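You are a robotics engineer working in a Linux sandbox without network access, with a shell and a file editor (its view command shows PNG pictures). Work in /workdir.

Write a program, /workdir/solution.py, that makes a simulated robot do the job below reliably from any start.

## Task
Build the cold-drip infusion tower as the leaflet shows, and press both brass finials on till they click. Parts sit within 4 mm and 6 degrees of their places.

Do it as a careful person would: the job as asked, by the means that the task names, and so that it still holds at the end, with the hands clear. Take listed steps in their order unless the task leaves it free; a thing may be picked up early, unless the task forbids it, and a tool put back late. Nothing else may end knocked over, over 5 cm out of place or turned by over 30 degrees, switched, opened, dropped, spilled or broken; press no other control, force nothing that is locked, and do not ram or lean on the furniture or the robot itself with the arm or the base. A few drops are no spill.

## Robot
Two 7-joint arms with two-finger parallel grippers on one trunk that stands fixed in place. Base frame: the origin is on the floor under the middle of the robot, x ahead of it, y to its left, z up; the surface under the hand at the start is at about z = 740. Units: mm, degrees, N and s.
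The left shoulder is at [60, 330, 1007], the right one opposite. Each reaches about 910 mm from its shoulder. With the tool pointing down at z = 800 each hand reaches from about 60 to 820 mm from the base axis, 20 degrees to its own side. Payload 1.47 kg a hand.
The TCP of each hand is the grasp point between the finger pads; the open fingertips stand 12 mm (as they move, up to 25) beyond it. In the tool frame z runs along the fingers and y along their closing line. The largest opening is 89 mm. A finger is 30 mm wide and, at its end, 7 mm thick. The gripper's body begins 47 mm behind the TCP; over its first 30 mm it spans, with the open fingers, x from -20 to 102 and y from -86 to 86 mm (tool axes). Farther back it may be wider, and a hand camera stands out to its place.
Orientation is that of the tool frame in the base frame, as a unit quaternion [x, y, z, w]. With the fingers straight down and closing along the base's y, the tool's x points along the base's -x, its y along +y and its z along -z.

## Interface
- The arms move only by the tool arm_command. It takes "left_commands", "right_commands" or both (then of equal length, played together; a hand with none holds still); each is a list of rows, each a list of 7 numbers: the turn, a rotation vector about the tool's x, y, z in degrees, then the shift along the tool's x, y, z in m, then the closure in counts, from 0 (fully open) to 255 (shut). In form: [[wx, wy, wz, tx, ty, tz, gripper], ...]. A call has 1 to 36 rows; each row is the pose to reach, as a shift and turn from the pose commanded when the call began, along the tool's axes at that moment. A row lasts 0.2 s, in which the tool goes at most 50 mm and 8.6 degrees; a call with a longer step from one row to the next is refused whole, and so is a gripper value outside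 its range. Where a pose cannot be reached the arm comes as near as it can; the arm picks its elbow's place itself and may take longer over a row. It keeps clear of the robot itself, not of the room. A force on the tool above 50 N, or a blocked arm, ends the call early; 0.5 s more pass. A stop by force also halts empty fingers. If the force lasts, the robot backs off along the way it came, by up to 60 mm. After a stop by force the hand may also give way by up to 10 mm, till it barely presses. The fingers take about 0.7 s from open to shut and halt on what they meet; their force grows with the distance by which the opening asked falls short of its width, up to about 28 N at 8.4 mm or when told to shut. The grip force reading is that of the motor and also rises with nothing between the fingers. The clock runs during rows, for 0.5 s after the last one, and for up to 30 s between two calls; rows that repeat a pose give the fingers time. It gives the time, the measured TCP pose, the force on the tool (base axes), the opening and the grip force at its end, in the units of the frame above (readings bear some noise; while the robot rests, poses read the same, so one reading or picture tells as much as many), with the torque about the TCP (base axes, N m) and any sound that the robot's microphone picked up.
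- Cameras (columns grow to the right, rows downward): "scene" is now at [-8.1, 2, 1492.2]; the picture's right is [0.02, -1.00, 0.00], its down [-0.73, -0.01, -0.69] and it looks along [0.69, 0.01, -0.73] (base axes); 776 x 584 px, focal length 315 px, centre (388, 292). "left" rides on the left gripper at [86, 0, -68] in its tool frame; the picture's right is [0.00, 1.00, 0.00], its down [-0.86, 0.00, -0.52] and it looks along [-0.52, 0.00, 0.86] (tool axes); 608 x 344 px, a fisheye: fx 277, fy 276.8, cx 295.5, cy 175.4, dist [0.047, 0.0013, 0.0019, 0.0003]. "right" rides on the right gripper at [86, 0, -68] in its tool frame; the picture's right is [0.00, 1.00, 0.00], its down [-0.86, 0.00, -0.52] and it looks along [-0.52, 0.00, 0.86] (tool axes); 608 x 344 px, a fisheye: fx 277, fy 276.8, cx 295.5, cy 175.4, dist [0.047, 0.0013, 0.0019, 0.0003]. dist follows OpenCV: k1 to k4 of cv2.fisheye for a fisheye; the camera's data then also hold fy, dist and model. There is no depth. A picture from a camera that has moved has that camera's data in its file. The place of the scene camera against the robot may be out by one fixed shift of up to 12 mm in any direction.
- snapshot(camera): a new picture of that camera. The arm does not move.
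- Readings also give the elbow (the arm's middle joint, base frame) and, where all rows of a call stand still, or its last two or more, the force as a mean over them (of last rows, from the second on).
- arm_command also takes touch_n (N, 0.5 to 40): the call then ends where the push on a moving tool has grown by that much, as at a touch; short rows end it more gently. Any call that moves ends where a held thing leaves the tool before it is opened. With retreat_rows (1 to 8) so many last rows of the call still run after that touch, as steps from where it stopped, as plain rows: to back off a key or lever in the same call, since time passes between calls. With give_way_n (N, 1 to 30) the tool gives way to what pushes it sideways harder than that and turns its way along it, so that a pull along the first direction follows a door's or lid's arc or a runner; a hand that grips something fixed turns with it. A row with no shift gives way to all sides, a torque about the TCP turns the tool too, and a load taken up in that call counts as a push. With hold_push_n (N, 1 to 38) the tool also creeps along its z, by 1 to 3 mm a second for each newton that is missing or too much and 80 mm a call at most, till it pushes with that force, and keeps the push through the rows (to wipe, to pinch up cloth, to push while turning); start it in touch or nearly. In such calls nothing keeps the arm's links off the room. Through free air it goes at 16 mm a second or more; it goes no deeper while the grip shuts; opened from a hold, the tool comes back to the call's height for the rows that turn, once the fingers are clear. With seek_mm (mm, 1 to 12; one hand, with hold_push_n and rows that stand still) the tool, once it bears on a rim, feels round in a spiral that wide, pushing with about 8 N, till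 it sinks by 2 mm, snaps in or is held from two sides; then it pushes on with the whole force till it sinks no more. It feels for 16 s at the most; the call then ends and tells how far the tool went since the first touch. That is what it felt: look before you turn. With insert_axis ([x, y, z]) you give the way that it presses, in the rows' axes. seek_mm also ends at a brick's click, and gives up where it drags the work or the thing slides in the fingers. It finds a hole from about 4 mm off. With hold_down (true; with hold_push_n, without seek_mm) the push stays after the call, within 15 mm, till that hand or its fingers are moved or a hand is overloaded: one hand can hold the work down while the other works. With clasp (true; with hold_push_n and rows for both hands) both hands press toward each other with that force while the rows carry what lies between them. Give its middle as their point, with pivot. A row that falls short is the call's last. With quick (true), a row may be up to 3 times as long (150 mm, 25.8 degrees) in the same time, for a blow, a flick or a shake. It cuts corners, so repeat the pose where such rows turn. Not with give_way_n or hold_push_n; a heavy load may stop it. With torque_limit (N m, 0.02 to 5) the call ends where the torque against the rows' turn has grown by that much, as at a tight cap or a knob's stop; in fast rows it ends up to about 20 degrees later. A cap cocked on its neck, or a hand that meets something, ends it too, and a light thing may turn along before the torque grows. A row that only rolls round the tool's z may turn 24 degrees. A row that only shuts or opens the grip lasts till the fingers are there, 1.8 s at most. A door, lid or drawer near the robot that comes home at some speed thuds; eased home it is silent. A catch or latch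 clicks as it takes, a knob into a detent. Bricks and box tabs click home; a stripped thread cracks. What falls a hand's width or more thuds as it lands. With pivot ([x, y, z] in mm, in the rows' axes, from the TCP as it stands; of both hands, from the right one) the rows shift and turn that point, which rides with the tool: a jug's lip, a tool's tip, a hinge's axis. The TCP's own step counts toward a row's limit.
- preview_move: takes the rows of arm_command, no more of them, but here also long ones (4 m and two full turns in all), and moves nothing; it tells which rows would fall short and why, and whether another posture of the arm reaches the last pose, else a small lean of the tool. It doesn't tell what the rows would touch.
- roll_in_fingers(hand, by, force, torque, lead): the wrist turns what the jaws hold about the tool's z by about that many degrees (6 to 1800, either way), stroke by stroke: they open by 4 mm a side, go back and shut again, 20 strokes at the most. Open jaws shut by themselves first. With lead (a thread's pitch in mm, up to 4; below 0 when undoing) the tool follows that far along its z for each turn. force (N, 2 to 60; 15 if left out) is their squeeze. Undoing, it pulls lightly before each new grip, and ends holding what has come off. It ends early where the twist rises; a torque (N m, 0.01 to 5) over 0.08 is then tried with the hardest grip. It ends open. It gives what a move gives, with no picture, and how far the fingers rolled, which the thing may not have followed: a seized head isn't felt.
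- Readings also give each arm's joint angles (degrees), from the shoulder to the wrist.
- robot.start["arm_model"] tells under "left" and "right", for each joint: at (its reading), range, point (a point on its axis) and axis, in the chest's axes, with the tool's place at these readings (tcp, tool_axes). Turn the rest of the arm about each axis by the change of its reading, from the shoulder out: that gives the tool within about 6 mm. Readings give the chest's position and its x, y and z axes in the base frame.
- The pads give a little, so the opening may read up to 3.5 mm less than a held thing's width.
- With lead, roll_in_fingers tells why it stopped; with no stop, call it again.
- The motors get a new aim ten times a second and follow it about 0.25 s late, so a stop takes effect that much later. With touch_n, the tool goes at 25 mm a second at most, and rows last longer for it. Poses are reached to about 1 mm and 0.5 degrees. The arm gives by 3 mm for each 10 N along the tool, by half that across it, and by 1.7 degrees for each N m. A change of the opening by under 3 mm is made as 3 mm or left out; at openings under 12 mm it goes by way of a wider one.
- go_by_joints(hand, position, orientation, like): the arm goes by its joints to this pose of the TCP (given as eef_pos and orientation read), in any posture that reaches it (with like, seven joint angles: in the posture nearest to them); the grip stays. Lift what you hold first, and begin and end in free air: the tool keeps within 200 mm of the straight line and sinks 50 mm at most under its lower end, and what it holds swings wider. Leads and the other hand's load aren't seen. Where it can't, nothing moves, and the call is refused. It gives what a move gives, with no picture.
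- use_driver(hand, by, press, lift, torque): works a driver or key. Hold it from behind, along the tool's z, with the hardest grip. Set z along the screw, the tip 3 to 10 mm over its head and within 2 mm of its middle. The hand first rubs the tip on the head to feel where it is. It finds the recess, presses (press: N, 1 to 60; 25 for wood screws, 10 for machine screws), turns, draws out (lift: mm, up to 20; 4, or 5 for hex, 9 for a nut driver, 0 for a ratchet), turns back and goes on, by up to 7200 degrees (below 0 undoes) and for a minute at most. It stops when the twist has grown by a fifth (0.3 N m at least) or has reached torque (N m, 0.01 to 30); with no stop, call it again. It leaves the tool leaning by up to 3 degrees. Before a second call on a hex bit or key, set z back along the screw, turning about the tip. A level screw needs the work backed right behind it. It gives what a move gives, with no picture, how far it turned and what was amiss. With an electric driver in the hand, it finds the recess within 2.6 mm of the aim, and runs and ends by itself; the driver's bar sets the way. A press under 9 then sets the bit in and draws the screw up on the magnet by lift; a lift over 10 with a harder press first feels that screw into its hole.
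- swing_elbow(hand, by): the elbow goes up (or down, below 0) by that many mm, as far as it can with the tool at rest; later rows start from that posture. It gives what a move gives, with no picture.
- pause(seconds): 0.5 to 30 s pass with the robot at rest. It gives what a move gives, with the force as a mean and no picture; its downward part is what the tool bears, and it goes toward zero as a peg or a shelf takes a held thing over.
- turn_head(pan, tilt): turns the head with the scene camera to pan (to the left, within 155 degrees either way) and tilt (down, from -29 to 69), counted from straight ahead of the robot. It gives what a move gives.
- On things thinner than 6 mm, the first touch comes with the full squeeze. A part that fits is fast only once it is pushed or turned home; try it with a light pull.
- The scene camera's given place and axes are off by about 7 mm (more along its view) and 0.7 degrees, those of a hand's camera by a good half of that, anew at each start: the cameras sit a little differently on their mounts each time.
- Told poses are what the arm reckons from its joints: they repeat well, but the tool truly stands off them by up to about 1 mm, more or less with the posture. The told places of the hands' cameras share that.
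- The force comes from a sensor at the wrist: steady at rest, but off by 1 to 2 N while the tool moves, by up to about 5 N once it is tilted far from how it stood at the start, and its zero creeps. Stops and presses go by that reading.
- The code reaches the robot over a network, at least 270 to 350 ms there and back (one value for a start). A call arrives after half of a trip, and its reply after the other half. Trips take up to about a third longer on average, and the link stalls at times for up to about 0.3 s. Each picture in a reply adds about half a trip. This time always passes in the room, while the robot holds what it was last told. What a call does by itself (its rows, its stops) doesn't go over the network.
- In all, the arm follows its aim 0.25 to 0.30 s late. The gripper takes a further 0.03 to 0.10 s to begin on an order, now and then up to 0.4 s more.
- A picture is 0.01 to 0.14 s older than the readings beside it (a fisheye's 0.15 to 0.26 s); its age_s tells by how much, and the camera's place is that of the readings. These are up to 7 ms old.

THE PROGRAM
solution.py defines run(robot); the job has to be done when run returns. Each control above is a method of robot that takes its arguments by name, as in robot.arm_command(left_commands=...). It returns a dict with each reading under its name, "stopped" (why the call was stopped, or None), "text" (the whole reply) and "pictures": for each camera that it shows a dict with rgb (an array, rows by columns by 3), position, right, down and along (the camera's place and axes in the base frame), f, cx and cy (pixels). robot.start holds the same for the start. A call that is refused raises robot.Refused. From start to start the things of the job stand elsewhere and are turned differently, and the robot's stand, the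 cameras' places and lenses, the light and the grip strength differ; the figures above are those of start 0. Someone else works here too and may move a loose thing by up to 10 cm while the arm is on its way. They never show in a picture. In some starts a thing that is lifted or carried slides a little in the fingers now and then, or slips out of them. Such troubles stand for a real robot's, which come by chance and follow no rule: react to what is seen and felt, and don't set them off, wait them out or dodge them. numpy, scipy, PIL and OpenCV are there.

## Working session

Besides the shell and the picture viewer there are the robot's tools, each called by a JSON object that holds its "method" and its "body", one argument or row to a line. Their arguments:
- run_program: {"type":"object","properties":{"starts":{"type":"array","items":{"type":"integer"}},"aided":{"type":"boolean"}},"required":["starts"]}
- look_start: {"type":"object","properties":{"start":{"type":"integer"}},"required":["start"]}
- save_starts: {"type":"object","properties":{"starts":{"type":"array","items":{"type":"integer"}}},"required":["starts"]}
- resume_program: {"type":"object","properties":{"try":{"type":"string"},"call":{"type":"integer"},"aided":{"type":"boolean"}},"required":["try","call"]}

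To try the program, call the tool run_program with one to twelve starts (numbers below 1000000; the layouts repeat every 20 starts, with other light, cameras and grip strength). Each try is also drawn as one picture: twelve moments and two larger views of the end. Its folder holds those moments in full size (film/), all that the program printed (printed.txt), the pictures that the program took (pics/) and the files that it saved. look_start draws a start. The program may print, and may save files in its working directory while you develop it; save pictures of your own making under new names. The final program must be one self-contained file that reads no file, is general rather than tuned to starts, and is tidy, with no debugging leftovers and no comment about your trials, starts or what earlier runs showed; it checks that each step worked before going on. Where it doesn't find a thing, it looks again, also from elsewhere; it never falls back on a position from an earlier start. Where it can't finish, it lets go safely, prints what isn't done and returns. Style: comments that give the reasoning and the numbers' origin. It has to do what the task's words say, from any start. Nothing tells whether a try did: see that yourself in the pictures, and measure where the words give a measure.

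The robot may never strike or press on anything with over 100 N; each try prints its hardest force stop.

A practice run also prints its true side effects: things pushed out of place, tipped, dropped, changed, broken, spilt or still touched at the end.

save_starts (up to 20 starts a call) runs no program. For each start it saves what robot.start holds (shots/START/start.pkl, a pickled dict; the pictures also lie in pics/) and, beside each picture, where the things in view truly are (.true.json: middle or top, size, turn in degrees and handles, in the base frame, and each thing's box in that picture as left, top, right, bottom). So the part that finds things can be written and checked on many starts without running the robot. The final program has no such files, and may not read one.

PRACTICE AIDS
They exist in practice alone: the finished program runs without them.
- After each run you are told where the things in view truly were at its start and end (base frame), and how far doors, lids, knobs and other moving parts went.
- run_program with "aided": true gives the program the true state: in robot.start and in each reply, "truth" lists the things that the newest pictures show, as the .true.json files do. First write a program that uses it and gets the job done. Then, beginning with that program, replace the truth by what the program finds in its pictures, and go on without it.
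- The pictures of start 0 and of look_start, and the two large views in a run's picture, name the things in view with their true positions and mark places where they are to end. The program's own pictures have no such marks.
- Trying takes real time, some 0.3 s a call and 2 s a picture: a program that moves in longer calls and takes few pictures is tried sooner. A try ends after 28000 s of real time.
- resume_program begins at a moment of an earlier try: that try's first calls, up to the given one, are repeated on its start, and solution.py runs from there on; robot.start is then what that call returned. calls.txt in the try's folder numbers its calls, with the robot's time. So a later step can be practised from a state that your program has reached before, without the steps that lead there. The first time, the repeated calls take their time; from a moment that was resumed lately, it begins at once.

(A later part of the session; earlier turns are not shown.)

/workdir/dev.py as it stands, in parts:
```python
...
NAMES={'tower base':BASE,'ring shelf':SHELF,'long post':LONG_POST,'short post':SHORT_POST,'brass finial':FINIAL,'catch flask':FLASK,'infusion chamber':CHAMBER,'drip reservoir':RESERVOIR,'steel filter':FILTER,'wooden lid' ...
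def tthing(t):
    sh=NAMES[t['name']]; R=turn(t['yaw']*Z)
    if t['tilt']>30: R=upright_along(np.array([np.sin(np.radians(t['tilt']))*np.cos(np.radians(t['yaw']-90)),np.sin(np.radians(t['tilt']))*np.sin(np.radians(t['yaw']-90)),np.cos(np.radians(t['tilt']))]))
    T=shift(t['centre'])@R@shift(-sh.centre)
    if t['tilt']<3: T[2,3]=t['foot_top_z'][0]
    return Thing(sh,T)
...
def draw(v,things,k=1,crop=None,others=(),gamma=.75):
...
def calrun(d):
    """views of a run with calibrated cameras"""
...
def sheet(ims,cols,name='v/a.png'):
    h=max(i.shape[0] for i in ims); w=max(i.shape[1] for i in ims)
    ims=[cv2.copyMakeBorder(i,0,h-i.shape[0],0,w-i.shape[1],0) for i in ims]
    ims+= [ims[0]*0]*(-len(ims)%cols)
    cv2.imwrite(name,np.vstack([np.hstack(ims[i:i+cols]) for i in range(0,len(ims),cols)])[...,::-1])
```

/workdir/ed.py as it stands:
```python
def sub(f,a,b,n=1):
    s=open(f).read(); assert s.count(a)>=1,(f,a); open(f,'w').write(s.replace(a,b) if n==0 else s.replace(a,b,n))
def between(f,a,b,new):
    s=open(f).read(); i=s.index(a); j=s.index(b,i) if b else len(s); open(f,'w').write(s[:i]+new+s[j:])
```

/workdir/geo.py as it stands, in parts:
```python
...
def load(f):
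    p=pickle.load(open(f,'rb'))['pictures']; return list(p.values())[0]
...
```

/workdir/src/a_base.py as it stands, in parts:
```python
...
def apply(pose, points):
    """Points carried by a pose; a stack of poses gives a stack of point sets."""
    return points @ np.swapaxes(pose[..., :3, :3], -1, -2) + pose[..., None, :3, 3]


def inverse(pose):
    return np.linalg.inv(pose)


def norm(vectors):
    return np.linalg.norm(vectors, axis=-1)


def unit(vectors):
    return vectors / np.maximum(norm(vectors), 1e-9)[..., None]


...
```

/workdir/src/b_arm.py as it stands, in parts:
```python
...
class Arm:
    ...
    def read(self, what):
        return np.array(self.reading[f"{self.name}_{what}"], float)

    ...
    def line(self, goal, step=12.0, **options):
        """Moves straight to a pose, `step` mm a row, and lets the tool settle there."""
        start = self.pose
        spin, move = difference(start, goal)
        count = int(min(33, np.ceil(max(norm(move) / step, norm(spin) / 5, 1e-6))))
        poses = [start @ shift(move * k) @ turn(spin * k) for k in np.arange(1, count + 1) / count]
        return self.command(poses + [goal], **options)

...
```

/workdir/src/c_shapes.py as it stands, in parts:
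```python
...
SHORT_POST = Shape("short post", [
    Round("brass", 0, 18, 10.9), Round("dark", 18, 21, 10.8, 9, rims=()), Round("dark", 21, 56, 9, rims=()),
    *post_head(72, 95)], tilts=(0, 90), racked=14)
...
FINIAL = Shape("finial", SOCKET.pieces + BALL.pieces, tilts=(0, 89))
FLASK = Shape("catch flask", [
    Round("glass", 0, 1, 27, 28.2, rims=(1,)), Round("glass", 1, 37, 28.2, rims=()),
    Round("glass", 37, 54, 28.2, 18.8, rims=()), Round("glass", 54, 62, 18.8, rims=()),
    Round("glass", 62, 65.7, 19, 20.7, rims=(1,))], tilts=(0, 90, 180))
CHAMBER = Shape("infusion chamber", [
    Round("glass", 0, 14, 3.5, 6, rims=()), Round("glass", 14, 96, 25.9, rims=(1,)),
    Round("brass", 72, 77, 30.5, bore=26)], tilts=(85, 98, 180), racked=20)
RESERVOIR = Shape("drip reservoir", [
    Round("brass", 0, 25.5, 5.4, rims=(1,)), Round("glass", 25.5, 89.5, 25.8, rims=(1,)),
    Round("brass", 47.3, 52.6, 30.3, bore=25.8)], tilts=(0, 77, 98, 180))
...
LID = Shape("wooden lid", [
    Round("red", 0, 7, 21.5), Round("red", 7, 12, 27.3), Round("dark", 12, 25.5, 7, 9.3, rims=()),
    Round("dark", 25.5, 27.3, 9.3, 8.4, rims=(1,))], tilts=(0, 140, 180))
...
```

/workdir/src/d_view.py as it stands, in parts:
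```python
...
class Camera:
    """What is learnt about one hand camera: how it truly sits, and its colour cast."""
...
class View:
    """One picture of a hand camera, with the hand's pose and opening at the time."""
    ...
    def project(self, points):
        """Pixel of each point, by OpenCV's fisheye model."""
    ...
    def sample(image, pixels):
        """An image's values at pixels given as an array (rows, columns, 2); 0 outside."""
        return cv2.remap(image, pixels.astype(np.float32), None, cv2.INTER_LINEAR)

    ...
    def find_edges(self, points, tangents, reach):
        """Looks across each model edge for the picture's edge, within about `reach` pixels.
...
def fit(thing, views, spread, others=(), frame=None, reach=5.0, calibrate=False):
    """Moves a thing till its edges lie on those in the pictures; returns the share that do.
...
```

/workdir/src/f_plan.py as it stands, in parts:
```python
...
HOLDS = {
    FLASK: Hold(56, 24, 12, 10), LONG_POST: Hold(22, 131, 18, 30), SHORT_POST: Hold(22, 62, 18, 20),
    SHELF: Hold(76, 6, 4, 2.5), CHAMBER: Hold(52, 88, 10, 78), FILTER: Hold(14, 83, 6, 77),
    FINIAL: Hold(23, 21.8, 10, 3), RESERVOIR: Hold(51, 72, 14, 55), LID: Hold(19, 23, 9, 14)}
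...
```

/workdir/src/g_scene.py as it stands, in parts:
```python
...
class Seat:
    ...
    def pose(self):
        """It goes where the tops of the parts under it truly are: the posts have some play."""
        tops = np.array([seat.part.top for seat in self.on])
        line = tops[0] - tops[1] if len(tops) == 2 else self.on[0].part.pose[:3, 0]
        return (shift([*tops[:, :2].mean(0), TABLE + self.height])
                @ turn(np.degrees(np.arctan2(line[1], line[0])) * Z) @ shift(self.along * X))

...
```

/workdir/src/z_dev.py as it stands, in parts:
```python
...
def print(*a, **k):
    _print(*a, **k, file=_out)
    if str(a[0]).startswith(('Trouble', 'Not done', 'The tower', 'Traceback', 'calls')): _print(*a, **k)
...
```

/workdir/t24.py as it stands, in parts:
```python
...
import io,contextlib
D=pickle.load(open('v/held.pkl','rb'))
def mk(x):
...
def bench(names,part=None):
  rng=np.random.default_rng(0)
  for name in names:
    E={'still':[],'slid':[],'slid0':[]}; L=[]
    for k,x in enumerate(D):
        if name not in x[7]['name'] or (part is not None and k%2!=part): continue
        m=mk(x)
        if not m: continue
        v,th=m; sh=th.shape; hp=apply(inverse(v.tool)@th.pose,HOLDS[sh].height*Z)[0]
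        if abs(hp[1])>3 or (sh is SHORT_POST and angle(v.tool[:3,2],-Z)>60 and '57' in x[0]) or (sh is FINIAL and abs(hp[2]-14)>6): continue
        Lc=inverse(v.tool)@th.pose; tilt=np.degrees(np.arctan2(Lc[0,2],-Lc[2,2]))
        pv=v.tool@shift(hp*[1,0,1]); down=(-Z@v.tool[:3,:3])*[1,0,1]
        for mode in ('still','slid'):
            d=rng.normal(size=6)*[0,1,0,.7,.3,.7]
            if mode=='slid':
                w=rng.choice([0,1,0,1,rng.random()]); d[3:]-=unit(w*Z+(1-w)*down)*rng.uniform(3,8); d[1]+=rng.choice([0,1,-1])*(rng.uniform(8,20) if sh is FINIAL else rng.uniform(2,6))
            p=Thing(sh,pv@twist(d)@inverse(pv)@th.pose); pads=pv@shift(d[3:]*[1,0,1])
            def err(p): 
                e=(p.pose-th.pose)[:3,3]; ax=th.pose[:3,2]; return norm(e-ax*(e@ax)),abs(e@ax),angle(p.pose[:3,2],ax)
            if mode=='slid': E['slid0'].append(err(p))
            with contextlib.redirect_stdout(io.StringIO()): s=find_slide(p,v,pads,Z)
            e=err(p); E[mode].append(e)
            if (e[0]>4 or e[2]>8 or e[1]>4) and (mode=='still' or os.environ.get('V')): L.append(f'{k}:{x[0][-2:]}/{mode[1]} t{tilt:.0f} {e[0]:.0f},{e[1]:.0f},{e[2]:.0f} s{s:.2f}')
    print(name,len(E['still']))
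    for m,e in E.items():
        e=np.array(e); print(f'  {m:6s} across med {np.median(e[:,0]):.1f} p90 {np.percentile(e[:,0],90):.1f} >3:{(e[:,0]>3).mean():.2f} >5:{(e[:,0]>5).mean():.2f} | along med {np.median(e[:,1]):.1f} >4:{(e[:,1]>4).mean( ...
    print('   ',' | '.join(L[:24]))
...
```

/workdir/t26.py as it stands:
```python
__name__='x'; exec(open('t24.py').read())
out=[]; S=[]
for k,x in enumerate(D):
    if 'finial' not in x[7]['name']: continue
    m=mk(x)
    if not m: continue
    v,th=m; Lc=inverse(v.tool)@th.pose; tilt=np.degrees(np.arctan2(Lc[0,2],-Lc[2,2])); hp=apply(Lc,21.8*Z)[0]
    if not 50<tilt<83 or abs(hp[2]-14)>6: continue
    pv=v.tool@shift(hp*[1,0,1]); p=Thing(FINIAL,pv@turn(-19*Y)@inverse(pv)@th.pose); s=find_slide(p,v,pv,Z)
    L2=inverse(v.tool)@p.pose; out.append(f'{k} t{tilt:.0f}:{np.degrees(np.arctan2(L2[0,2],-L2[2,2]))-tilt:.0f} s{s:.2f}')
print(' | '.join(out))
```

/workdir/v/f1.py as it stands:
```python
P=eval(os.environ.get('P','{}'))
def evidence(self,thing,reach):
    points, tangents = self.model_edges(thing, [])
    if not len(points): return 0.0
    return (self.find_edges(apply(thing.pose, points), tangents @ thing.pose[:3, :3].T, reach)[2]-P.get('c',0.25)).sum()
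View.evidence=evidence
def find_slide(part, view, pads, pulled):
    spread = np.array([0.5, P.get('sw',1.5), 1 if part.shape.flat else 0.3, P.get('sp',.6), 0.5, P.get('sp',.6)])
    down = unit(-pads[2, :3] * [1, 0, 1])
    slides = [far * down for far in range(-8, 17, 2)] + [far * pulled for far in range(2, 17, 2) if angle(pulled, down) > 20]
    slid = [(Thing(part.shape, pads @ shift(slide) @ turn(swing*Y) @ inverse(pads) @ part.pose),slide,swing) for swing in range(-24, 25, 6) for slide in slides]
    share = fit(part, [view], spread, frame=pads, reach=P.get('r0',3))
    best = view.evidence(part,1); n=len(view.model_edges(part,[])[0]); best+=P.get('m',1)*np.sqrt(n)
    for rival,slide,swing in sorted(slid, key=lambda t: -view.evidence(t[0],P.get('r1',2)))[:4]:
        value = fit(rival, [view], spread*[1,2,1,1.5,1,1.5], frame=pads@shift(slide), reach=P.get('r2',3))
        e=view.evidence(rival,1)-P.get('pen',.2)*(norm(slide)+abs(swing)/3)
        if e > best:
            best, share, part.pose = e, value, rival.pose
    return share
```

View /workdir/v/a.png

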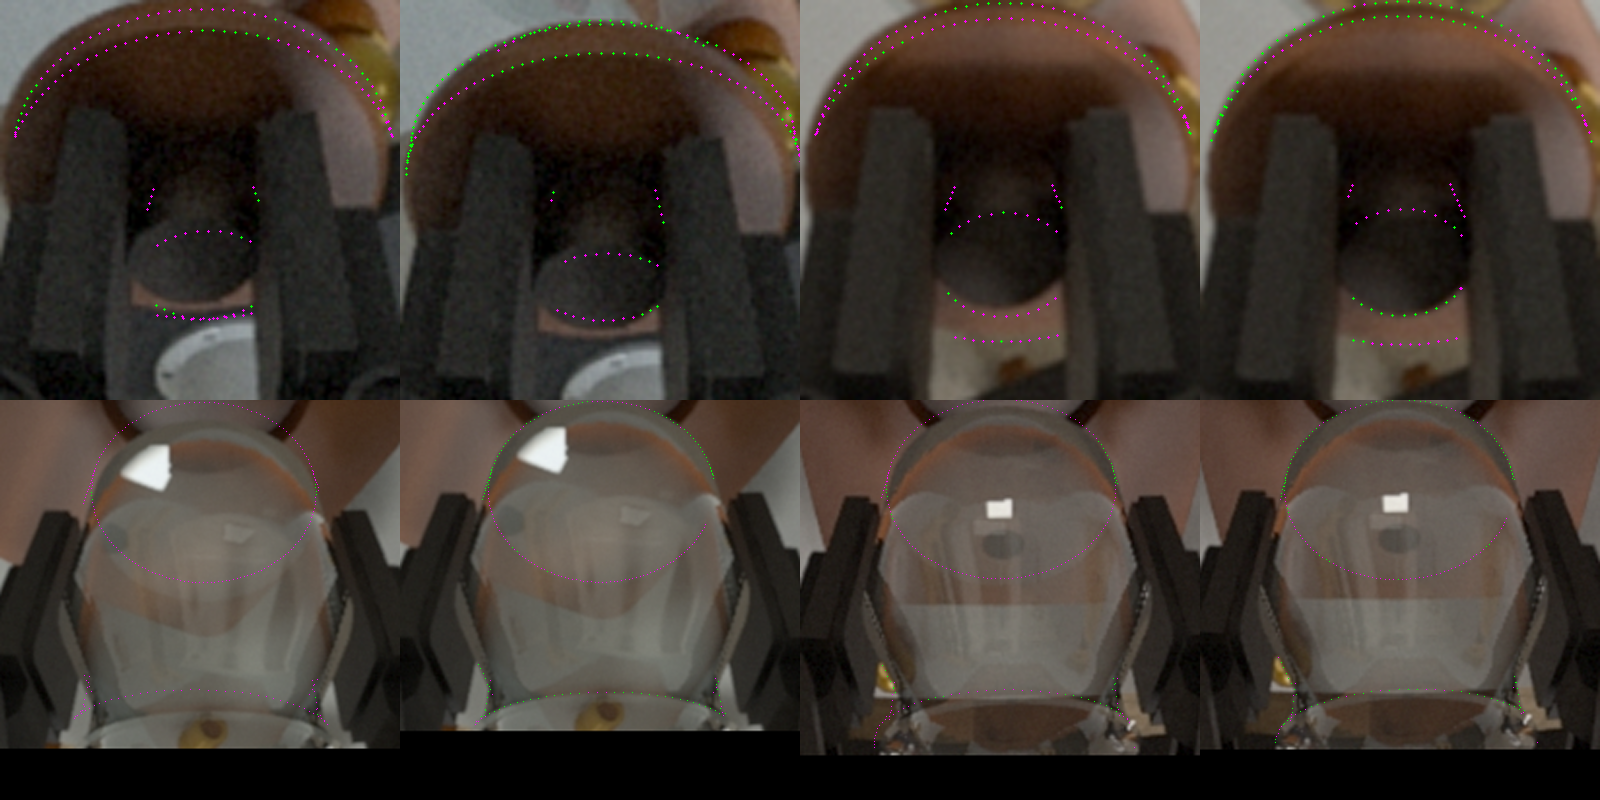

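```bash
cd /workdir && export OMP_NUM_THREADS=1 OPENBLAS_NUM_THREADS=1; sed -i 's/ or abs(hp\[2\]-14)>6: continue/: continue/; s/50<tilt<83/50<tilt<78/; s/s{s:.2f}/s{s:.2f} {hp}/' t26.py; for P in "{}" "dict(c=.35,m=.7)"; do P="$P" F=v/f1.py python3 t26.py; done
```

```text
62 t65:-1 s0.74 [ 4.75  0.78 21.42] | 90 t70:0 s0.82 [-3.19 -0.43 22.12] | 102 t75:-1 s0.88 [-2.35 -0.28 20.14] | 115 t61:-7 s0.76 [ 2.21 -0.12 22.23] | 126 t75:-1 s0.83 [ 1.75 -0.08 19.06] | 138 t65:-1 s0.69 [ 1.19 -0.26 21.65] | 139 t61:1 s0.67 [ 2.61 -0.22 22.3 ] | 158 t65:-0 s0.77 [ 3.33 -0.75 21.14] | 190 t65:-9 s0.89 [ 0.13  0.19 23.31] | 202 t65:-1 s0.64 [ 4.   -0.53 20.2 ]
62 t65:-1 s0.74 [ 4.75  0.78 21.42] | 90 t70:0 s0.82 [-3.19 -0.43 22.12] | 102 t75:-1 s0.88 [-2.35 -0.28 20.14] | 115 t61:-7 s0.76 [ 2.21 -0.12 22.23] | 126 t75:-1 s0.83 [ 1.75 -0.08 19.06] | 138 t65:-1 s0.69 [ 1.19 -0.26 21.65] | 139 t61:1 s0.67 [ 2.61 -0.22 22.3 ] | 158 t65:-0 s0.77 [ 3.33 -0.75 21.14] | 190 t65:-9 s0.89 [ 0.13  0.19 23.31] | 202 t65:-1 s0.64 [ 4.   -0.53 20.2 ]
```

```bash
cd /workdir && export OMP_NUM_THREADS=1 OPENBLAS_NUM_THREADS=1; python3 - <<'E'
from ed import *
sub('v/f1.py',"    return (self.find_edges(apply(thing.pose, points), tangents @ thing.pose[:3, :3].T, reach)[2]-P.get('c',0.25)).sum()",
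"""    points=apply(thing.pose, points); px=self.project(points); crowd=cKDTree(px).query_ball_point(px,P.get('cr',2.2),return_length=True)
    return ((self.find_edges(points, tangents @ thing.pose[:3, :3].T, reach)[2]-P.get('c',0.3))/crowd).sum()""")
sub('v/f1.py',"P.get('m',1)","P.get('m',.8)")
sub('t24.py'," or (sh is FINIAL and abs(hp[2]-14)>6)","")
sub('t24.py',"and '57' in x[0])","and '57' in x[0] or sh is SHORT_POST and hp[2]<0)")
E
(time V=1 F=v/f1.py python3 t24.py finial flask lid > v/o1.txt) 2>&1 | grep real & (time V=1 F=v/f1.py python3 t24.py long short chamber > v/o2.txt) 2>&1 | grep real; wait; cat v/o1.txt v/o2.txt | grep -v slid0; F=v/f1.py python3 t26.py
```

```text
real	1m35.010s
real	2m20.301s
finial 134
  still  across med 1.0 p90 1.6 >3:0.00 >5:0.00 | along med 0.6 >4:0.00 | tilt med 0.6 >6:0.00
  slid   across med 1.4 p90 2.3 >3:0.04 >5:0.01 | along med 0.9 >4:0.02 | tilt med 0.8 >6:0.04
    20:20/l t82 3,4,1 s0.64 | 190:47/l t65 2,12,3 s0.68 | 260:53/l t92 2,3,9 s0.52 | 268:53/l t93 2,3,9 s0.49 | 274:53/l t93 2,5,12 s0.48 | 290:54/l t90 7,0,15 s0.73 | 291:54/l t90 4,2,10 s0.72
flask 26
  still  across med 1.6 p90 2.7 >3:0.08 >5:0.00 | along med 1.3 >4:0.00 | tilt med 0.7 >6:0.00
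  slid   across med 1.6 p90 3.6 >3:0.12 >5:0.04 | along med 2.1 >4:0.15 | tilt med 1.4 >6:0.15
    52:37/l t2 4,9,9 s0.38 | 91:41/l t1 4,2,8 s0.37 | 129:44/l t0 3,4,6 s0.35 | 177:47/l t0 3,4,3 s0.43 | 203:50/l t66 18,2,20 s0.44 | 208:51/l t0 3,6,7 s0.33
lid 11
  still  across med 1.4 p90 2.4 >3:0.09 >5:0.00 | along med 0.8 >4:0.00 | tilt med 1.1 >6:0.00
  slid   across med 1.8 p90 3.4 >3:0.18 >5:0.09 | along med 1.2 >4:0.09 | tilt med 0.8 >6:0.18
    128:43/l t10 3,2,12 s0.45 | 175:46/l t19 6,5,20 s0.53
long 40
  still  across med 1.2 p90 2.4 >3:0.03 >5:0.03 | along med 0.5 >4:0.03 | tilt med 0.5 >6:0.00
  slid   across med 1.3 p90 2.7 >3:0.10 >5:0.00 | along med 0.8 >4:0.20 | tilt med 0.6 >6:0.00
    53:37/l t10 3,6,1 s0.64 | 54:37/t t30 7,4,3 s0.38 | 178:47/l t10 3,5,1 s0.79 | 194:49/l t-0 1,4,1 s0.85 | 195:49/l t-1 1,5,0 s0.60 | 210:51/l t0 4,6,1 s0.52 | 211:51/l t1 5,6,1 s0.53 | 325:57/l t10 3,8,1 s0.81 | 389:59/l t0 5,6,2 s0.53
short 44
  still  across med 1.1 p90 1.7 >3:0.00 >5:0.00 | along med 0.4 >4:0.00 | tilt med 0.8 >6:0.00
  slid   across med 1.2 p90 2.8 >3:0.07 >5:0.02 | along med 0.8 >4:0.11 | tilt med 0.9 >6:0.02
    7:20/l t9 3,5,2 s0.43 | 59:37/l t29 4,5,5 s0.35 | 100:41/l t10 4,7,3 s0.36 | 150:45/l t-1 2,4,1 s0.43 | 220:51/l t91 9,5,6 s0.21
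chamber 20
  still  across med 1.3 p90 2.1 >3:0.00 >5:0.00 | along med 0.8 >4:0.00 | tilt med 0.6 >6:0.00
  slid   across med 1.3 p90 2.5 >3:0.05 >5:0.05 | along med 1.0 >4:0.00 | tilt med 0.6 >6:0.00
    133:44/l t10 9,3,6 s0.34
62 t65:-0 s0.71 [ 4.75  0.78 21.42] | 90 t70:0 s0.81 [-3.19 -0.43 22.12] | 102 t75:-0 s0.88 [-2.35 -0.28 20.14] | 115 t61:18 s0.49 [ 2.21 -0.12 22.23] | 126 t75:-1 s0.83 [ 1.75 -0.08 19.06] | 138 t65:-1 s0.69 [ 1.19 -0.26 21.65] | 139 t61:0 s0.65 [ 2.61 -0.22 22.3 ] | 158 t65:-0 s0.77 [ 3.33 -0.75 21.14] | 190 t65:1 s0.81 [ 0.13  0.19 23.31] | 202 t65:0 s0.65 [ 4.   -0.53 20.2 ]
```

```bash
cd /workdir && sed -n 14,50p runs/022_start50/dev.txt | cut -c1-210; for s in 5{0..9}; do grep -A12 "PICK catch flask" runs/022_start$s/dev.txt | grep "look\|near\|held\|down\|set\|short" | cut -c1-150 | head -7; echo; done
```

```text
  survey catch flask [0.15, 0.1, 0.1] [] err[-1.  -0.7 -0.1] lean 0.1/0
PICK catch flask right 83.0 [60  0] [ 49.  10.  10. 129.  -2.  41.   1.] call 30
   look 0.38 moved [ 1.3 -1.5  0. ] False err[ 0.3 -2.3 -0.1] lean 0.3/0
   near 0.35 moved [-0.  -0.8 -0. ] err[ 0.3 -3.1 -0.2] lean 0.3/0 False
   grip 54.7 [ 0.3  0.6 -0.   1.3 -0.7 -0.4]
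PLACE 64.0 255 [ 32.  15.  10. 125.  -4.  40.  -5.] call 38
Trouble: the catch flask has slipped out of the fingers.
  base [np.float64(0.886898577909055), np.float64(0.8361120287565558)] err[-0.8 -0.4 -0. ] lean 0.0/0 dyaw -0.3
   base 0.85 err[-0.3 -0.5 -0. ] lean 0.0/0 dyaw -0.2
  survey ring shelf [0.79, 0.72, 0.1] [True] err[-1.6  0.6 -0. ] lean 0.0/0 dyaw 0.1
  survey ring shelf [0.72, 0.1, 0.09] [True] err[-1.2 -0.2  0. ] lean 0.0/0 dyaw -0.1
  survey long post [0.53, 0.52, 0.16] [True] err[-0.5 -0.3  0.5] lean 0.1/0
  survey long post [0.52, 0.16, 0.15] [True] err[-0.2  0.6  0.5] lean 0.0/0
  survey short post [0.52, 0.49, 0.13] [True] err[ 0.2 -0.   0.5] lean 0.1/0
  survey short post [0.49, 0.13, 0.12] [True] err[-0.7 -0.3  0.5] lean 0.0/0
  survey wooden lid [0.47, 0.22, 0.17] [True] err[-0.8 -0.2  0.7] lean 0.2/0
  survey finial [0.42, 0.42, 0.41] [True] err[-0.1  0.4  0.2] lean 88.7/89
  survey finial [0.36, 0.36, 0.35] [True] err[-0.1  0.2  0.2] lean 88.8/89
  survey steel filter [0.37, 0.09, 0.08] [True] err[-0.9 -0.3  0. ] lean 0.1/0
  survey infusion chamber [0.35, 0.09, 0.07] [True] err[-0.9 -0.2  0. ] lean 0.4/0
  survey drip reservoir [0.19, 0.06, 0.06] [True] err[-0.4 -0.4 -0.3] lean 0.2/0
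  survey catch flask [0.22, 0.22, 0.13] [True] err[-0.5 -1.   0.3] lean 89.8/90
PICK catch flask left 204.0 [-0. 65.] [ 63.   6.  10. 135. -35.  49. -54.] call 70
   look 0.55 moved [ 0.6  1.2 -0.2] False err[0.1 0.2 0. ] lean 90.9/90
   near 0.46 moved [-0.3 -0.   1. ] err[-0.2  0.2  1. ] lean 91.3/90 False
   grip 55.4 [ 0.2  0.6 -0.   0.1 -0.4  1.4]
PLACE 163.0 270 [  55.   17.   10.  141. -100.   62.  155.] call 78
  [refused] go_by_joints it found no way there; nothing moved
   held 0.44 [ 0.2 16.3  0.  -0.6 -0.6 15.1] before err[ 0.1 -0.3  0.3] lean 0.2/1 after err[10.9  1.3 -6.9] lean 16.4/1
   base 0.71 err[-0.7 -1.  -0. ] lean 0.0/0 dyaw 0.0
   on base 0.71 err[-0.7 -1.  -0. ] lean 0.0/0 dyaw 0.0
PLACE 44.0 135 [   7.   30.   10.  107.   42.   72. -137.] call 83
   held 0.5 [ 0.6 -2.   0.7 -0.3 -0.1 -0.7] before err[-4.8 -7.6 -9.3] lean 0.1/15 after err[-4.6 -7.2 -9.1] lean 2.1/15
   base 0.8 err[ 0.8  0.7 -0. ] lean 0.0/0 dyaw 0.0
   on base 0.8 err[0.8 0.7 0. ] lean 0.0/0 dyaw 0.0
   over (0, 0) [-0.2  0.5 -0. ] 
   down -0.6 True [-0.2  0.4  1.1] 55.4 []
   look 0.38 moved [ 1.3 -1.5  0. ] False err[ 0.3 -2.3 -0.1] lean 0.3/0
   near 0.35 moved [-0.  -0.8 -0. ] err[ 0.3 -3.1 -0.2] lean 0.3/0 False
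  survey short post [0.52, 0.49, 0.13] [True] err[ 0.2 -0.   0.5] lean 0.1/0
   look 0.55 moved [ 0.6  1.2 -0.2] False err[0.1 0.2 0. ] lean 90.9/90
   near 0.46 moved [-0.3 -0.   1. ] err[-0.2  0.2  1. ] lean 91.3/90 False
   held 0.44 [ 0.2 16.3  0.  -0.6 -0.6 15.1] before err[ 0.1 -0.3  0.3] lean 0.2/1 after err[10.9  1.3 -6.9] lean 16.4/1
   held 0.5 [ 0.6 -2.   0.7 -0.3 -0.1 -0.7] before err[-4.8 -7.6 -9.3] lean 0.1/15 after err[-4.6 -7.2 -9.1] lean 2.1/15

   look 0.43 moved [ 2.3  0.3 -0. ] False err[ 1.7  0.2 -0.2] lean 0.4/0
   near 0.36 moved [-3.3  4.1 -0. ] err[-1.6  4.4 -0.2] lean 0.2/0 False
   held 0.33 [ 0.1 -6.1  0.   1.6 -0.9 -1.4] before err[-4.4 -0.5 -0.3] lean 0.2/1 after err[-1.9  0.5  1.1] lean 6.0/1
   held 0.55 [-0.2  4.3 -0.1  3.7 -0.8  0.9] before err[-0.   2.4  1. ] lean 0.1/6 after err[2.4 0.2 0.5] lean 4.3/6

   look 0.37 moved [ 1.7 -0.2  0. ] False err[-1.  -0.3 -0.1] lean 0.9/0
   near 0.38 moved [ 0.7 -1.  -0. ] err[-0.3 -1.2 -0.1] lean 1.0/0 False
   held 0.52 [-0.5 -2.4 -0.   1.1 -1.  -2. ] before err[ 0.4 -0.8 -0.6] lean 0.3/1 after err[0.6 1.  1.4] lean 2.2/1
   down 3.0 True [-0.2 -0.4  0.3] 55.6 []
   set 0.51 [ 0.7  0.1 -0.1 -0.8 -0.   0.8] err[0.1 0.9 0.6] lean 0.7/0

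   look 0.47 moved [ 98.1 -10.   -0. ] False err[  3.3 -10.6  -0.2] lean 1.1/0
   look 0.49 moved [-4.5 10.5  0. ] False err[-1.2 -0.1 -0.2] lean 1.0/0
   look 0.43 moved [ 0.7 -1.2  0. ] False err[-0.5 -1.2 -0.1] lean 0.3/0
   near 0.31 moved [-3.6 -2.6 -0. ] err[-4.1 -3.9 -0.2] lean 1.8/0 False
    route right 2 short [0.0, 0.0] ends [25. 21.] tried 11
   held 0.45 [ 0.1  0.3  0.1  5.4  0.7 -1.5] before err[-4.5 -2.4  0.5] lean 0.2/2 after err[ 0.5 -0.3  2.1] lean 0.3/2
   down 3.1 True [-0.2  0.1 -0.5] 55.7 []

   look 0.42 moved [10.1 -2.9 16.3] True err[10.  -3.3 16.1] lean 20.5/0
   look 0.39 moved [-17.3   4.8 -19.4] True err[-7.3  1.5 -3.2] lean 2.5/0
   look 0.4 moved [ 0.6 -0.  -2.3] True err[-6.8  1.5 -5.5] lean 1.4/0
   near 0.36 moved [ 2.3 -1.   5.3] err[-4.5  0.4 -0.2] lean 5.5/0 False
    route right 2 short [0.0, 0.0] ends [25. 21.] tried 7
   held 0.25 [ 0.9 -1.2  0.   1.4 -0.1 -0.1] before err[-4.4 -0.3  2.5] lean 0.1/4 after err[-2.9  0.1  2.6] lean 1.5/4
   down 9.8 True [-0.6 -0.2  0.4] 54.4 []

   look 0.53 moved [-0.3 -0.8  0. ] False err[-1.7 -0.8 -0.1] lean 0.8/0
   near 0.43 moved [-0.7  0.3 -0. ] err[-2.3 -0.5 -0.2] lean 0.9/0 False
   held 0.53 [ 0.  -0.7  0.   1.7  0.6 -1.5] before err[-2.  -1.3 -0.5] lean 0.2/1 after err[-0.1 -1.   1. ] lean 0.7/1
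   down 1.9 True [-0.2 -0.1  0.2] 55.8 []
   set 0.54 [-0.4 -0.8 -0.1  0.1  0.6 -0.8] err[-2.1 -1.3 -0.9] lean 0.9/0
   look 0.78 moved [ 0.2 -0.9  0. ] False err[-0.  -0.6  0.5] lean 0.2/0

   look 0.37 moved [-0.4  0.9  0. ] False err[ 1.   0.6 -0.1] lean 0.6/0
   near 0.33 moved [-2.4 -0.2  0. ] err[-1.4  0.4 -0.1] lean 0.7/0 False
   held 0.48 [-0.4 -1.1 -0.   3.1 -0.4 -3.1] before err[-1.  -1.2 -0.7] lean 0.0/0 after err[1.1 1.3 2.3] lean 1.2/0
   down 3.4 True [ 0.1  0.3 -0.8] 55.1 []
   set 0.42 [-0.7  0.1 -0.  -0.3 -0.3  0.2] err[0.7 0.5 0. ] lean 0.7/0

   look 0.3 moved [-1.4  0.1  0. ] False err[-2.4 -0.4 -0.1] lean 1.0/0
   near 0.37 moved [ 0.  -0.3  0. ] err[-2.4 -0.7 -0.1] lean 1.7/0 False
   held 0.58 [-0.6 -0.1 -0.   2.3  0.2 -1.2] before err[-1.4 -2.3  0.3] lean 0.2/1 after err[ 0.6 -1.1  1.5] lean 0.7/1
   down 3.1 True [-0.4  0.1 -0.2] 55.7 []
   set 0.48 [ 0.2 -1.   0.   0.8 -0.3 -0. ] err[-0.3 -0.7 -0.2] lean 1.0/0

   look 0.39 moved [ 0.8  0.8 -0. ] False err[-0.2 -0.  -0.2] lean 1.2/0
   near 0.34 moved [-4.3  0.4 -0. ] err[-4.5  0.4 -0.2] lean 3.0/0 False
    route right 2 short [0.0, 0.0] ends [25. 21.] tried 9
   held 0.46 [-0.1  1.4 -0.   4.6  1.3 -0.9] before err[-4.2 -0.1 -0.7] lean 0.1/3 after err[ 0.1 -1.7  0.2] lean 1.4/3
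   down 1.1 True [ 0.  -0.3  0.1] 54.8 []
   set 0.42 [ 1.7  0.4 -0.1  0.2  0.5 -0.2] err[-1.  -1.8 -0.3] lean 1.8/0

   look 0.47 moved [0.1 0.3 0. ] False err[ 0.5  0.3 -0.1] lean 0.7/0
   near 0.34 moved [-0.1 -1.1 -0. ] err[ 0.4 -0.9 -0.1] lean 0.4/0 False
   held 0.56 [ 0.3 -1.1  0.   2.6 -0.4 -2. ] before err[-0.1 -2.1 -0.3] lean 0.1/1 after err[1.3 0.3 1.7] lean 1.0/1
   down 2.6 True [-0.2 -0.3  0.5] 54.9 []
   set 0.57 [ 0.6 -0.3  0.  -0.8  1.5 -0.7] err[ 0.5  0.7 -0.9] lean 0.6/0
   look 0.81 moved [ 0.9  0.1 -0. ] False err[ 0.7 -0.3  0.5] lean 0.5/0
```

```bash
cd /workdir && export OMP_NUM_THREADS=1 OPENBLAS_NUM_THREADS=1; cat > t27.py <<'E'
# close views of loose / seated parts -> v/close.pkl
exec(open('dev.py').read())
D=[]
for d in sorted(glob.glob('runs/019_*')+glob.glob('runs/020_*')+glob.glob('runs/022_*')):
    if '48' in d: continue
    V,c=calrun(d)
    for v in V:
        for t in v.truth or []:
            sh=NAMES.get(t['name'])
            if sh in (FLASK,CHAMBER,RESERVOIR,LID):
                p=apply(inverse(v.tool),np.array(t['centre']))[0]
                if abs(p[0])<45 and abs(p[1])<20 and -25<p[2]<130 and v.width>HOLDS[sh].width+4:
                    D.append((d,v.n,v.picture,v.camera.correction,v.camera.cast,v.tool,v.width,t,v.truth))
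pickle.dump(D,open('v/close.pkl','wb')); print(len(D))
import collections; print(collections.Counter(x[7]['name'] for x in D))
E
python3 t27.py; cat > t28.py <<'E'
exec(open('dev.py').read())
if os.environ.get('F'): exec(open(os.environ['F']).read())
D=pickle.load(open('v/close.pkl','rb'))
def mk(x):
    c=Camera(); c.correction=x[3]; c.cast=x[4]; v=View(x[2],c,x[5],x[6]); return v,tthing(x[7])
if __name__=='__main__':
    ims=[]
    for k,x in enumerate(D):
        if 'flask' in x[7]['name'] and x[0][-2:] in sys.argv[1:]:
            v,th=mk(x); p=apply(inverse(v.tool),th.centre)[0]
            if v.width>70: print(k,x[0],x[1],p); ims.append(draw(v,[th],400,int(42*290/norm(th.centre-v.eye))+8))
    sheet(ims[:12],4)
E
python3 t28.py 51 53 54 58; cat prof.py
```

```text
209
Counter({'catch flask': 77, 'infusion chamber': 60, 'drip reservoir': 39, 'wooden lid': 33})
exec(open('dev.py').read())
def allviews(dirs):
    out=[]
    for d in dirs:
        V,c=calrun(d); out+=V
        if d.endswith('015_start21'): out+=loadrun('runs/016_start21',c)[0]
    return out
def elements(shape,eye,sp):
    out=[]
    for i,p in enumerate(shape.pieces):
        e=p.edges(eye,sp)
        if isinstance(p,Ball): out.append((f'{i} ball',*e[0])); continue
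        names=[f'{i} {p.material} rim z{p.z[end]} r{r}' for end in p.rims for r in (p.r[end],p.bore) if r]
        names+=[f'{i} {p.material} side z{p.z} r{p.r}']*2
        out+=[(n,*x) for n,x in zip(names,e) if len(x[0])]
    return out
def regress(shape,V,far=270,lying=False):
    obs=[]
    for v in V:
        ts=[t for t in v.truth if t['name'] in NAMES]; th=[tthing(t) for t in ts]
        for t,T in zip(ts,th):
            if T.shape is shape and norm(T.centre-v.eye)<far and (t['tilt']<=2 or (shape is FINIAL and abs(t['tilt']-89)<2)):
                if t['tilt']<=2: T.pose[2,3]=np.mean(t['foot_top_z'])-shape.height/2
                obs.append([v,T.pose,[o for o in th if o is not T and o.lean<3],np.zeros(6),.3+t['tilt']*.7])
    par={}
    for width in (3,2.2,1.6,1.2,1,1,1):
        keys={}; blocks=[]; stat={}
        for o in obs:
            v,P0,others,val,tl=o; fr=shift(apply(P0,shape.centre)[0]); T=Thing(shape,fr@twist(val)@inverse(fr)@P0)
            eye=apply(inverse(T.pose),v.eye)[0]; A=[];B=[];y=[];W=[]
            for n,p,tn in elements(shape,eye,3*norm(eye-shape.centre)/277):
                seen=v.sees(apply(T.pose,p),[T,*others])
                if seen.sum()<2: continue
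                p,tn=p[seen],tn[seen]; k=keys.setdefault(n,len(keys)); d=par.setdefault(n,np.zeros(2))
                rad=unit(p-shape.pieces[int(n[0])].centre) if 'ball' in n else unit(p*[1,1,0])
                p=p+rad*d[0]+Z*d[1]; P=apply(T.pose,p)
                nm,off,w=v.find_edges(P,tn@T.pose[:3,:3].T,width)
                f=lambda dv:np.sum((v.project(apply(T.pose,p+dv/10))-v.project(P))*nm,1)*10
                A.append(v.rates(P,nm,shift(val[3:])@fr)); B.append((k,np.column_stack([f(rad),f(Z*1.)*('side' not in n)]))); y.append(off); W.append(w)
                s=stat.setdefault(n,[0,0]); s[0]+=w.sum(); s[1]+=len(w)
            if A: blocks.append((o,np.vstack(A),B,np.concatenate(y),np.concatenate(W)))
        K=2*len(keys); H=np.eye(K)/4; g=-np.concatenate([par[n] for n in keys])/4; back=[]
        for o,A,B,y,w in blocks:
            Bm=np.zeros((len(y),K)); r=0
            for k,b in B: Bm[r:r+len(b),2*k:2*k+2]=b; r+=len(b)
            w=w*.5; pr=1/np.array([o[4],o[4],.01 if o[1][2,2]>.9 else 2,1.2,1.2,.6])**2
            Haa=A.T*w@A+np.diag(pr); ga=A.T*w@y-pr*o[3]; Hab=A.T*w@Bm; Hi=np.linalg.inv(Haa)
            H+=Bm.T*w@Bm-Hab.T@Hi@Hab; g+=Bm.T*w@y-Hab.T@Hi@ga; back.append((o,Hi,ga,Hab))
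        x=np.linalg.solve(H,g)
        for n,k in keys.items(): par[n]+=x[2*k:2*k+2]
        for o,Hi,ga,Hab in back: o[3]+=Hi@(ga-Hab@x)
    sd=np.sqrt(np.diag(np.linalg.inv(H)))
    print(shape.name,len(obs),'views; pose rms',np.sqrt(np.mean([o[3]**2 for o in obs],0)))
    for n in sorted(keys): print('   %-44s dr %5.2f dz %5.2f  (sd %.2f %.2f) share %.2f n %d'%(n,*par[n],*sd[2*keys[n]:2*keys[n]+2],stat[n][0]/stat[n][1],stat[n][1]))
if __name__=='__main__':
    V=allviews([d for d in sys.argv[1:] if '/' in d])
    for n,sh in NAMES.items():
        if not sh.flat and any(a in n for a in sys.argv[1:]): regress(sh,V)Traceback (most recent call last):
  File "/workdir/t28.py", line 11, in <module>
    if v.width>70: print(k,x[0],x[1],p); ims.append(draw(v,[th],400,int(42*290/norm(th.centre-v.eye))+8))
       ^^^^^^^
AttributeError: 'View' object has no attribute 'width'
```

```bash
cd /workdir && export OMP_NUM_THREADS=1 OPENBLAS_NUM_THREADS=1; sed -i 's/v=View(x\[2\],c,x\[5\],x\[6\]); return/v=View(x[2],c,x[5],x[6]); v.width=x[6]; return/' t28.py; python3 t28.py 51 53 54 58
```

```text
122 runs/022_start51 34 [ 0.85  0.23 61.05]
123 runs/022_start51 36 [-1.35  1.2   0.84]
140 runs/022_start53 36 [-5.68 -9.14 60.59]
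141 runs/022_start53 39 [ 0.53  1.09 60.95]
142 runs/022_start53 41 [ 1.91 -0.2   0.96]
144 runs/022_start54 33 [-0.15 -0.58 60.35]
145 runs/022_start54 37 [-4.23 -0.51 79.78]
146 runs/022_start54 40 [ 7.58 -0.24 57.67]
147 runs/022_start54 42 [ 6.69  0.45 -5.01]
185 runs/022_start58 33 [ 0.38 -0.34 60.65]
186 runs/022_start58 35 [ 0.16 -0.66  1.04]
```

View /workdir/v/a.png

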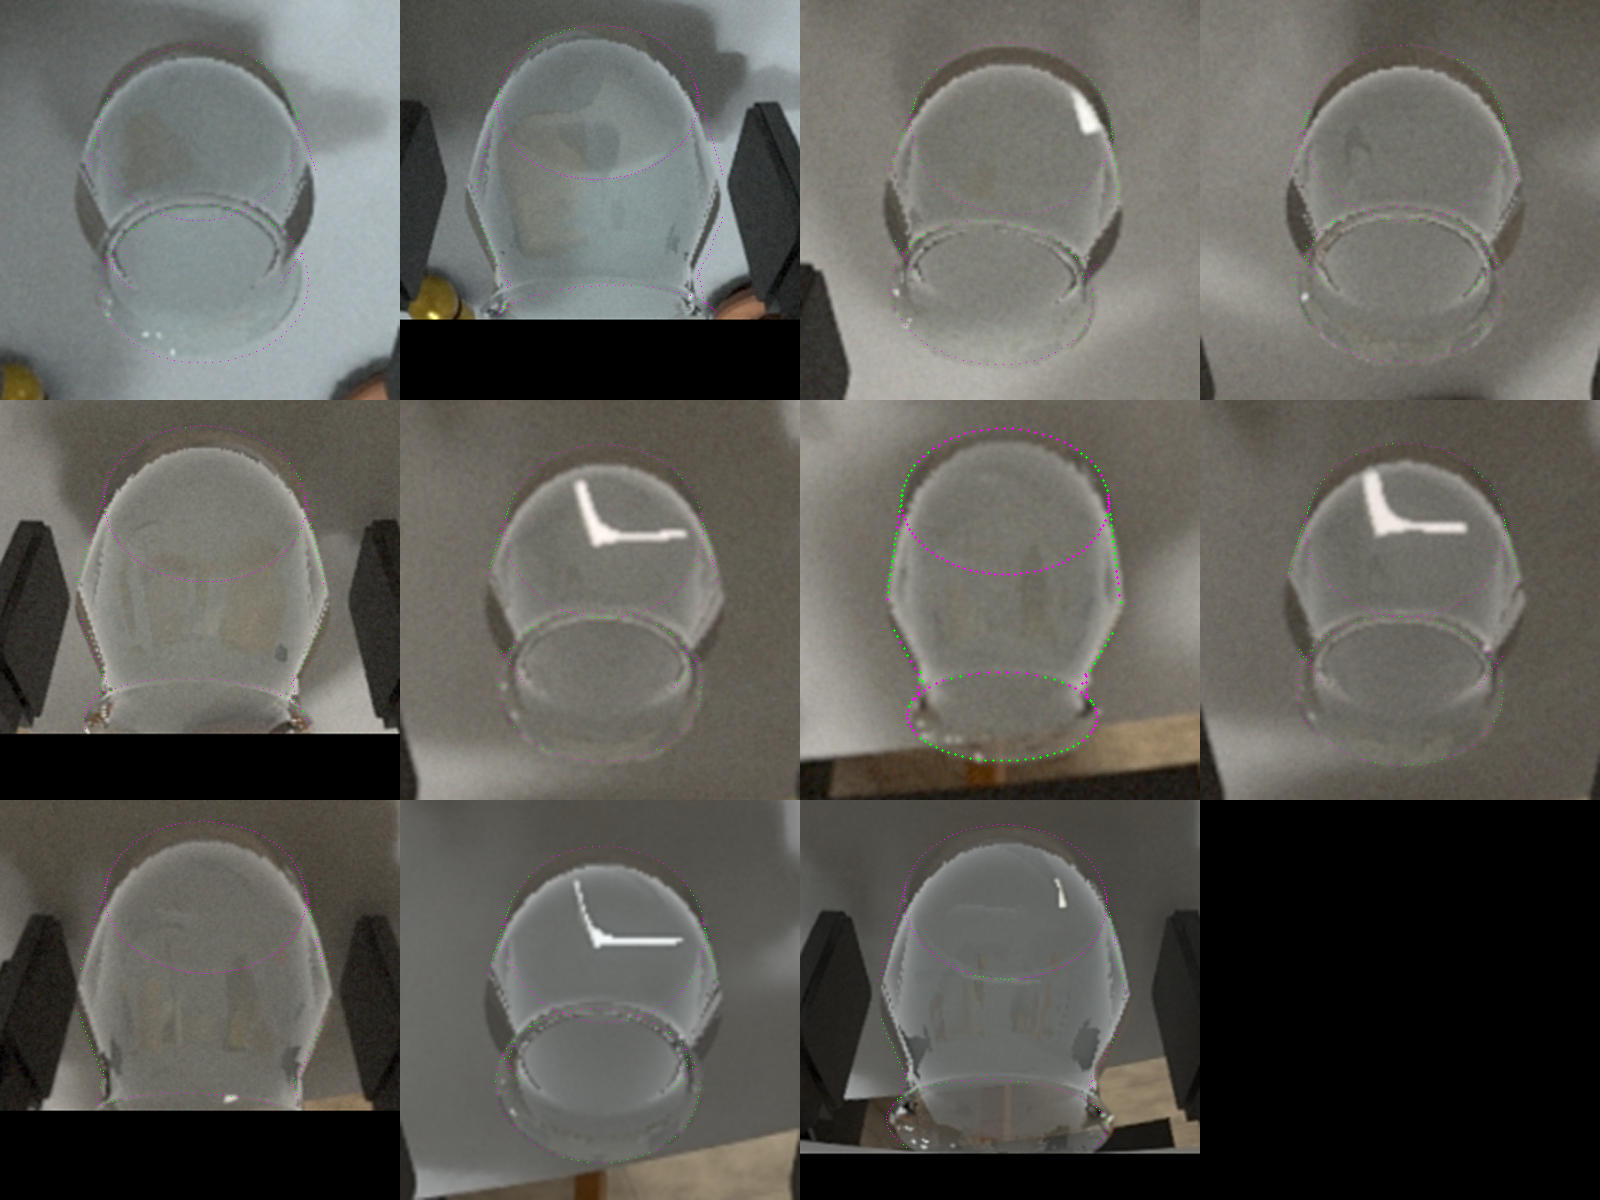

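```bash
cd /workdir && export OMP_NUM_THREADS=1 OPENBLAS_NUM_THREADS=1; cat > t29.py <<'E'
# (r,z) maps of edge strength for near / side / far sectors of rings
__name__='x'; exec(open('t28.py').read())
name=sys.argv[1]; sh=[s for n,s in NAMES.items() if name in n][0]
H=pickle.load(open('v/held.pkl','rb'))
rs=np.arange(2,34,.4); zs=np.arange(-4,sh.height+5,.4); out=[]
for grp in (0,1,2):
    acc=np.zeros((3,len(zs),len(rs))); cnt=acc*0+1e-3; n=0
    for x in (D if grp<2 else H):
        if name not in x[7]['name'] or x[7]['tilt']>1: continue
        v,th=mk(x); p=apply(inverse(v.tool),th.centre)[0]
        if grp<2 and (p[2]>30)!=(grp==0): continue
        th.pose[2,3]=np.mean(x[7]['foot_top_z'])-sh.height/2
        fit(th,[v],[0,0,0,.5,.5,.3] if grp<2 else [.5,.5,0,.5,.5,.5],reach=3); n+=1
        g=[cv2.Sobel(np.log(v.rgb+25),cv2.CV_32F,a,1-a,scale=1/8) for a in (1,0)]
        e=apply(inverse(th.pose),v.eye)[0]; a0=np.arctan2(e[1],e[0])
        for s,A in enumerate((np.linspace(-50,50,11),np.r_[np.linspace(60,110,6),-np.linspace(60,110,6)],np.linspace(130,230,11))):
            for a in a0+np.radians(A):
                P=np.stack([np.outer(zs*0+1,rs*np.cos(a)),np.outer(zs*0+1,rs*np.sin(a)),np.outer(zs,rs*0+1)],-1); P=apply(th.pose,P.reshape(-1,3)).reshape(P.shape)
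                px=v.project(P); t=unit(v.project(P+th.pose[:3,:3]@[-np.sin(a),np.cos(a),0])-px); gx,gy=(v.sample(i,px) for i in g); ok=v.sample(v.clear,px)
                ac=norm(gx*t[...,1:]-gy*t[...,:1]); al=norm(gx*t[...,:1]+gy*t[...,1:])
                acc[s]+=np.clip((ac-1.5*al)/.05,0,1)*ok; cnt[s]+=ok
    print(grp,n); out+=list(acc/cnt)
ims=[]
for o in out:
    im=cv2.applyColorMap((np.clip(o[::-1]/.8,0,1)*255).astype('u1'),cv2.COLORMAP_VIRIDIS)[...,::-1]; im=cv2.resize(im,None,fx=2,fy=4,interpolation=cv2.INTER_NEAREST).copy()
    for z in range(0,int(sh.height)+1,10): y=int((zs[-1]-z)/.4*4+2); cv2.line(im,(0,y),(8,y),(255,255,255)); cv2.putText(im,str(z),(9,y+4),0,.35,(255,255,255))
    for r in (10,20,30): xx=int((r-2)/.4*2); cv2.line(im,(xx,0),(xx,8),(255,255,255))
    for p in sh.pieces:
        cv2.line(im,(int((p.r[0]-2)/.2),int((zs[-1]-p.z[0])/.1+2)),(int((p.r[1]-2)/.2),int((zs[-1]-p.z[1])/.1+2)),(255,0,0))
    ims.append(im)
sheet(ims,9)
E
python3 t29.py flask
```

```text
0 50
1 24
2 22
```

View /workdir/v/a.png

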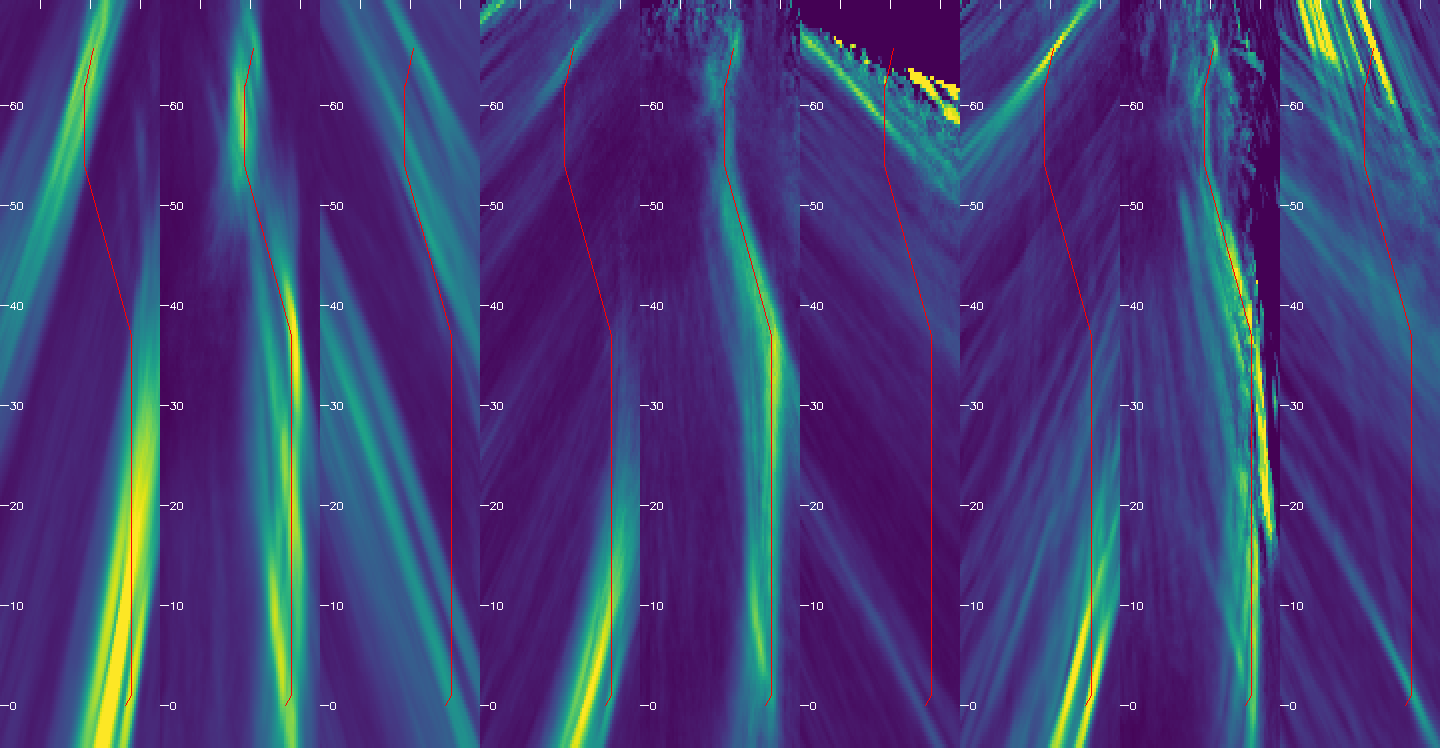

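```bash
cd /workdir && export OMP_NUM_THREADS=1 OPENBLAS_NUM_THREADS=1; sed -i 's/fx=2,fy=4/fx=2,fy=2/; s#/.4\*4+2#/.4*2+1#; s#/.1+2#/.2+1#g' t29.py; python3 t29.py reservoir; cp v/a.png v/b.png; python3 t29.py chamber; python3 -c "
import cv2,numpy as np
cv2.imwrite('v/a.png',np.vstack([cv2.imread('v/b.png'),cv2.imread('v/a.png')]))"
```

```text
0 31
1 0
2 13
0 60
1 0
2 20
```

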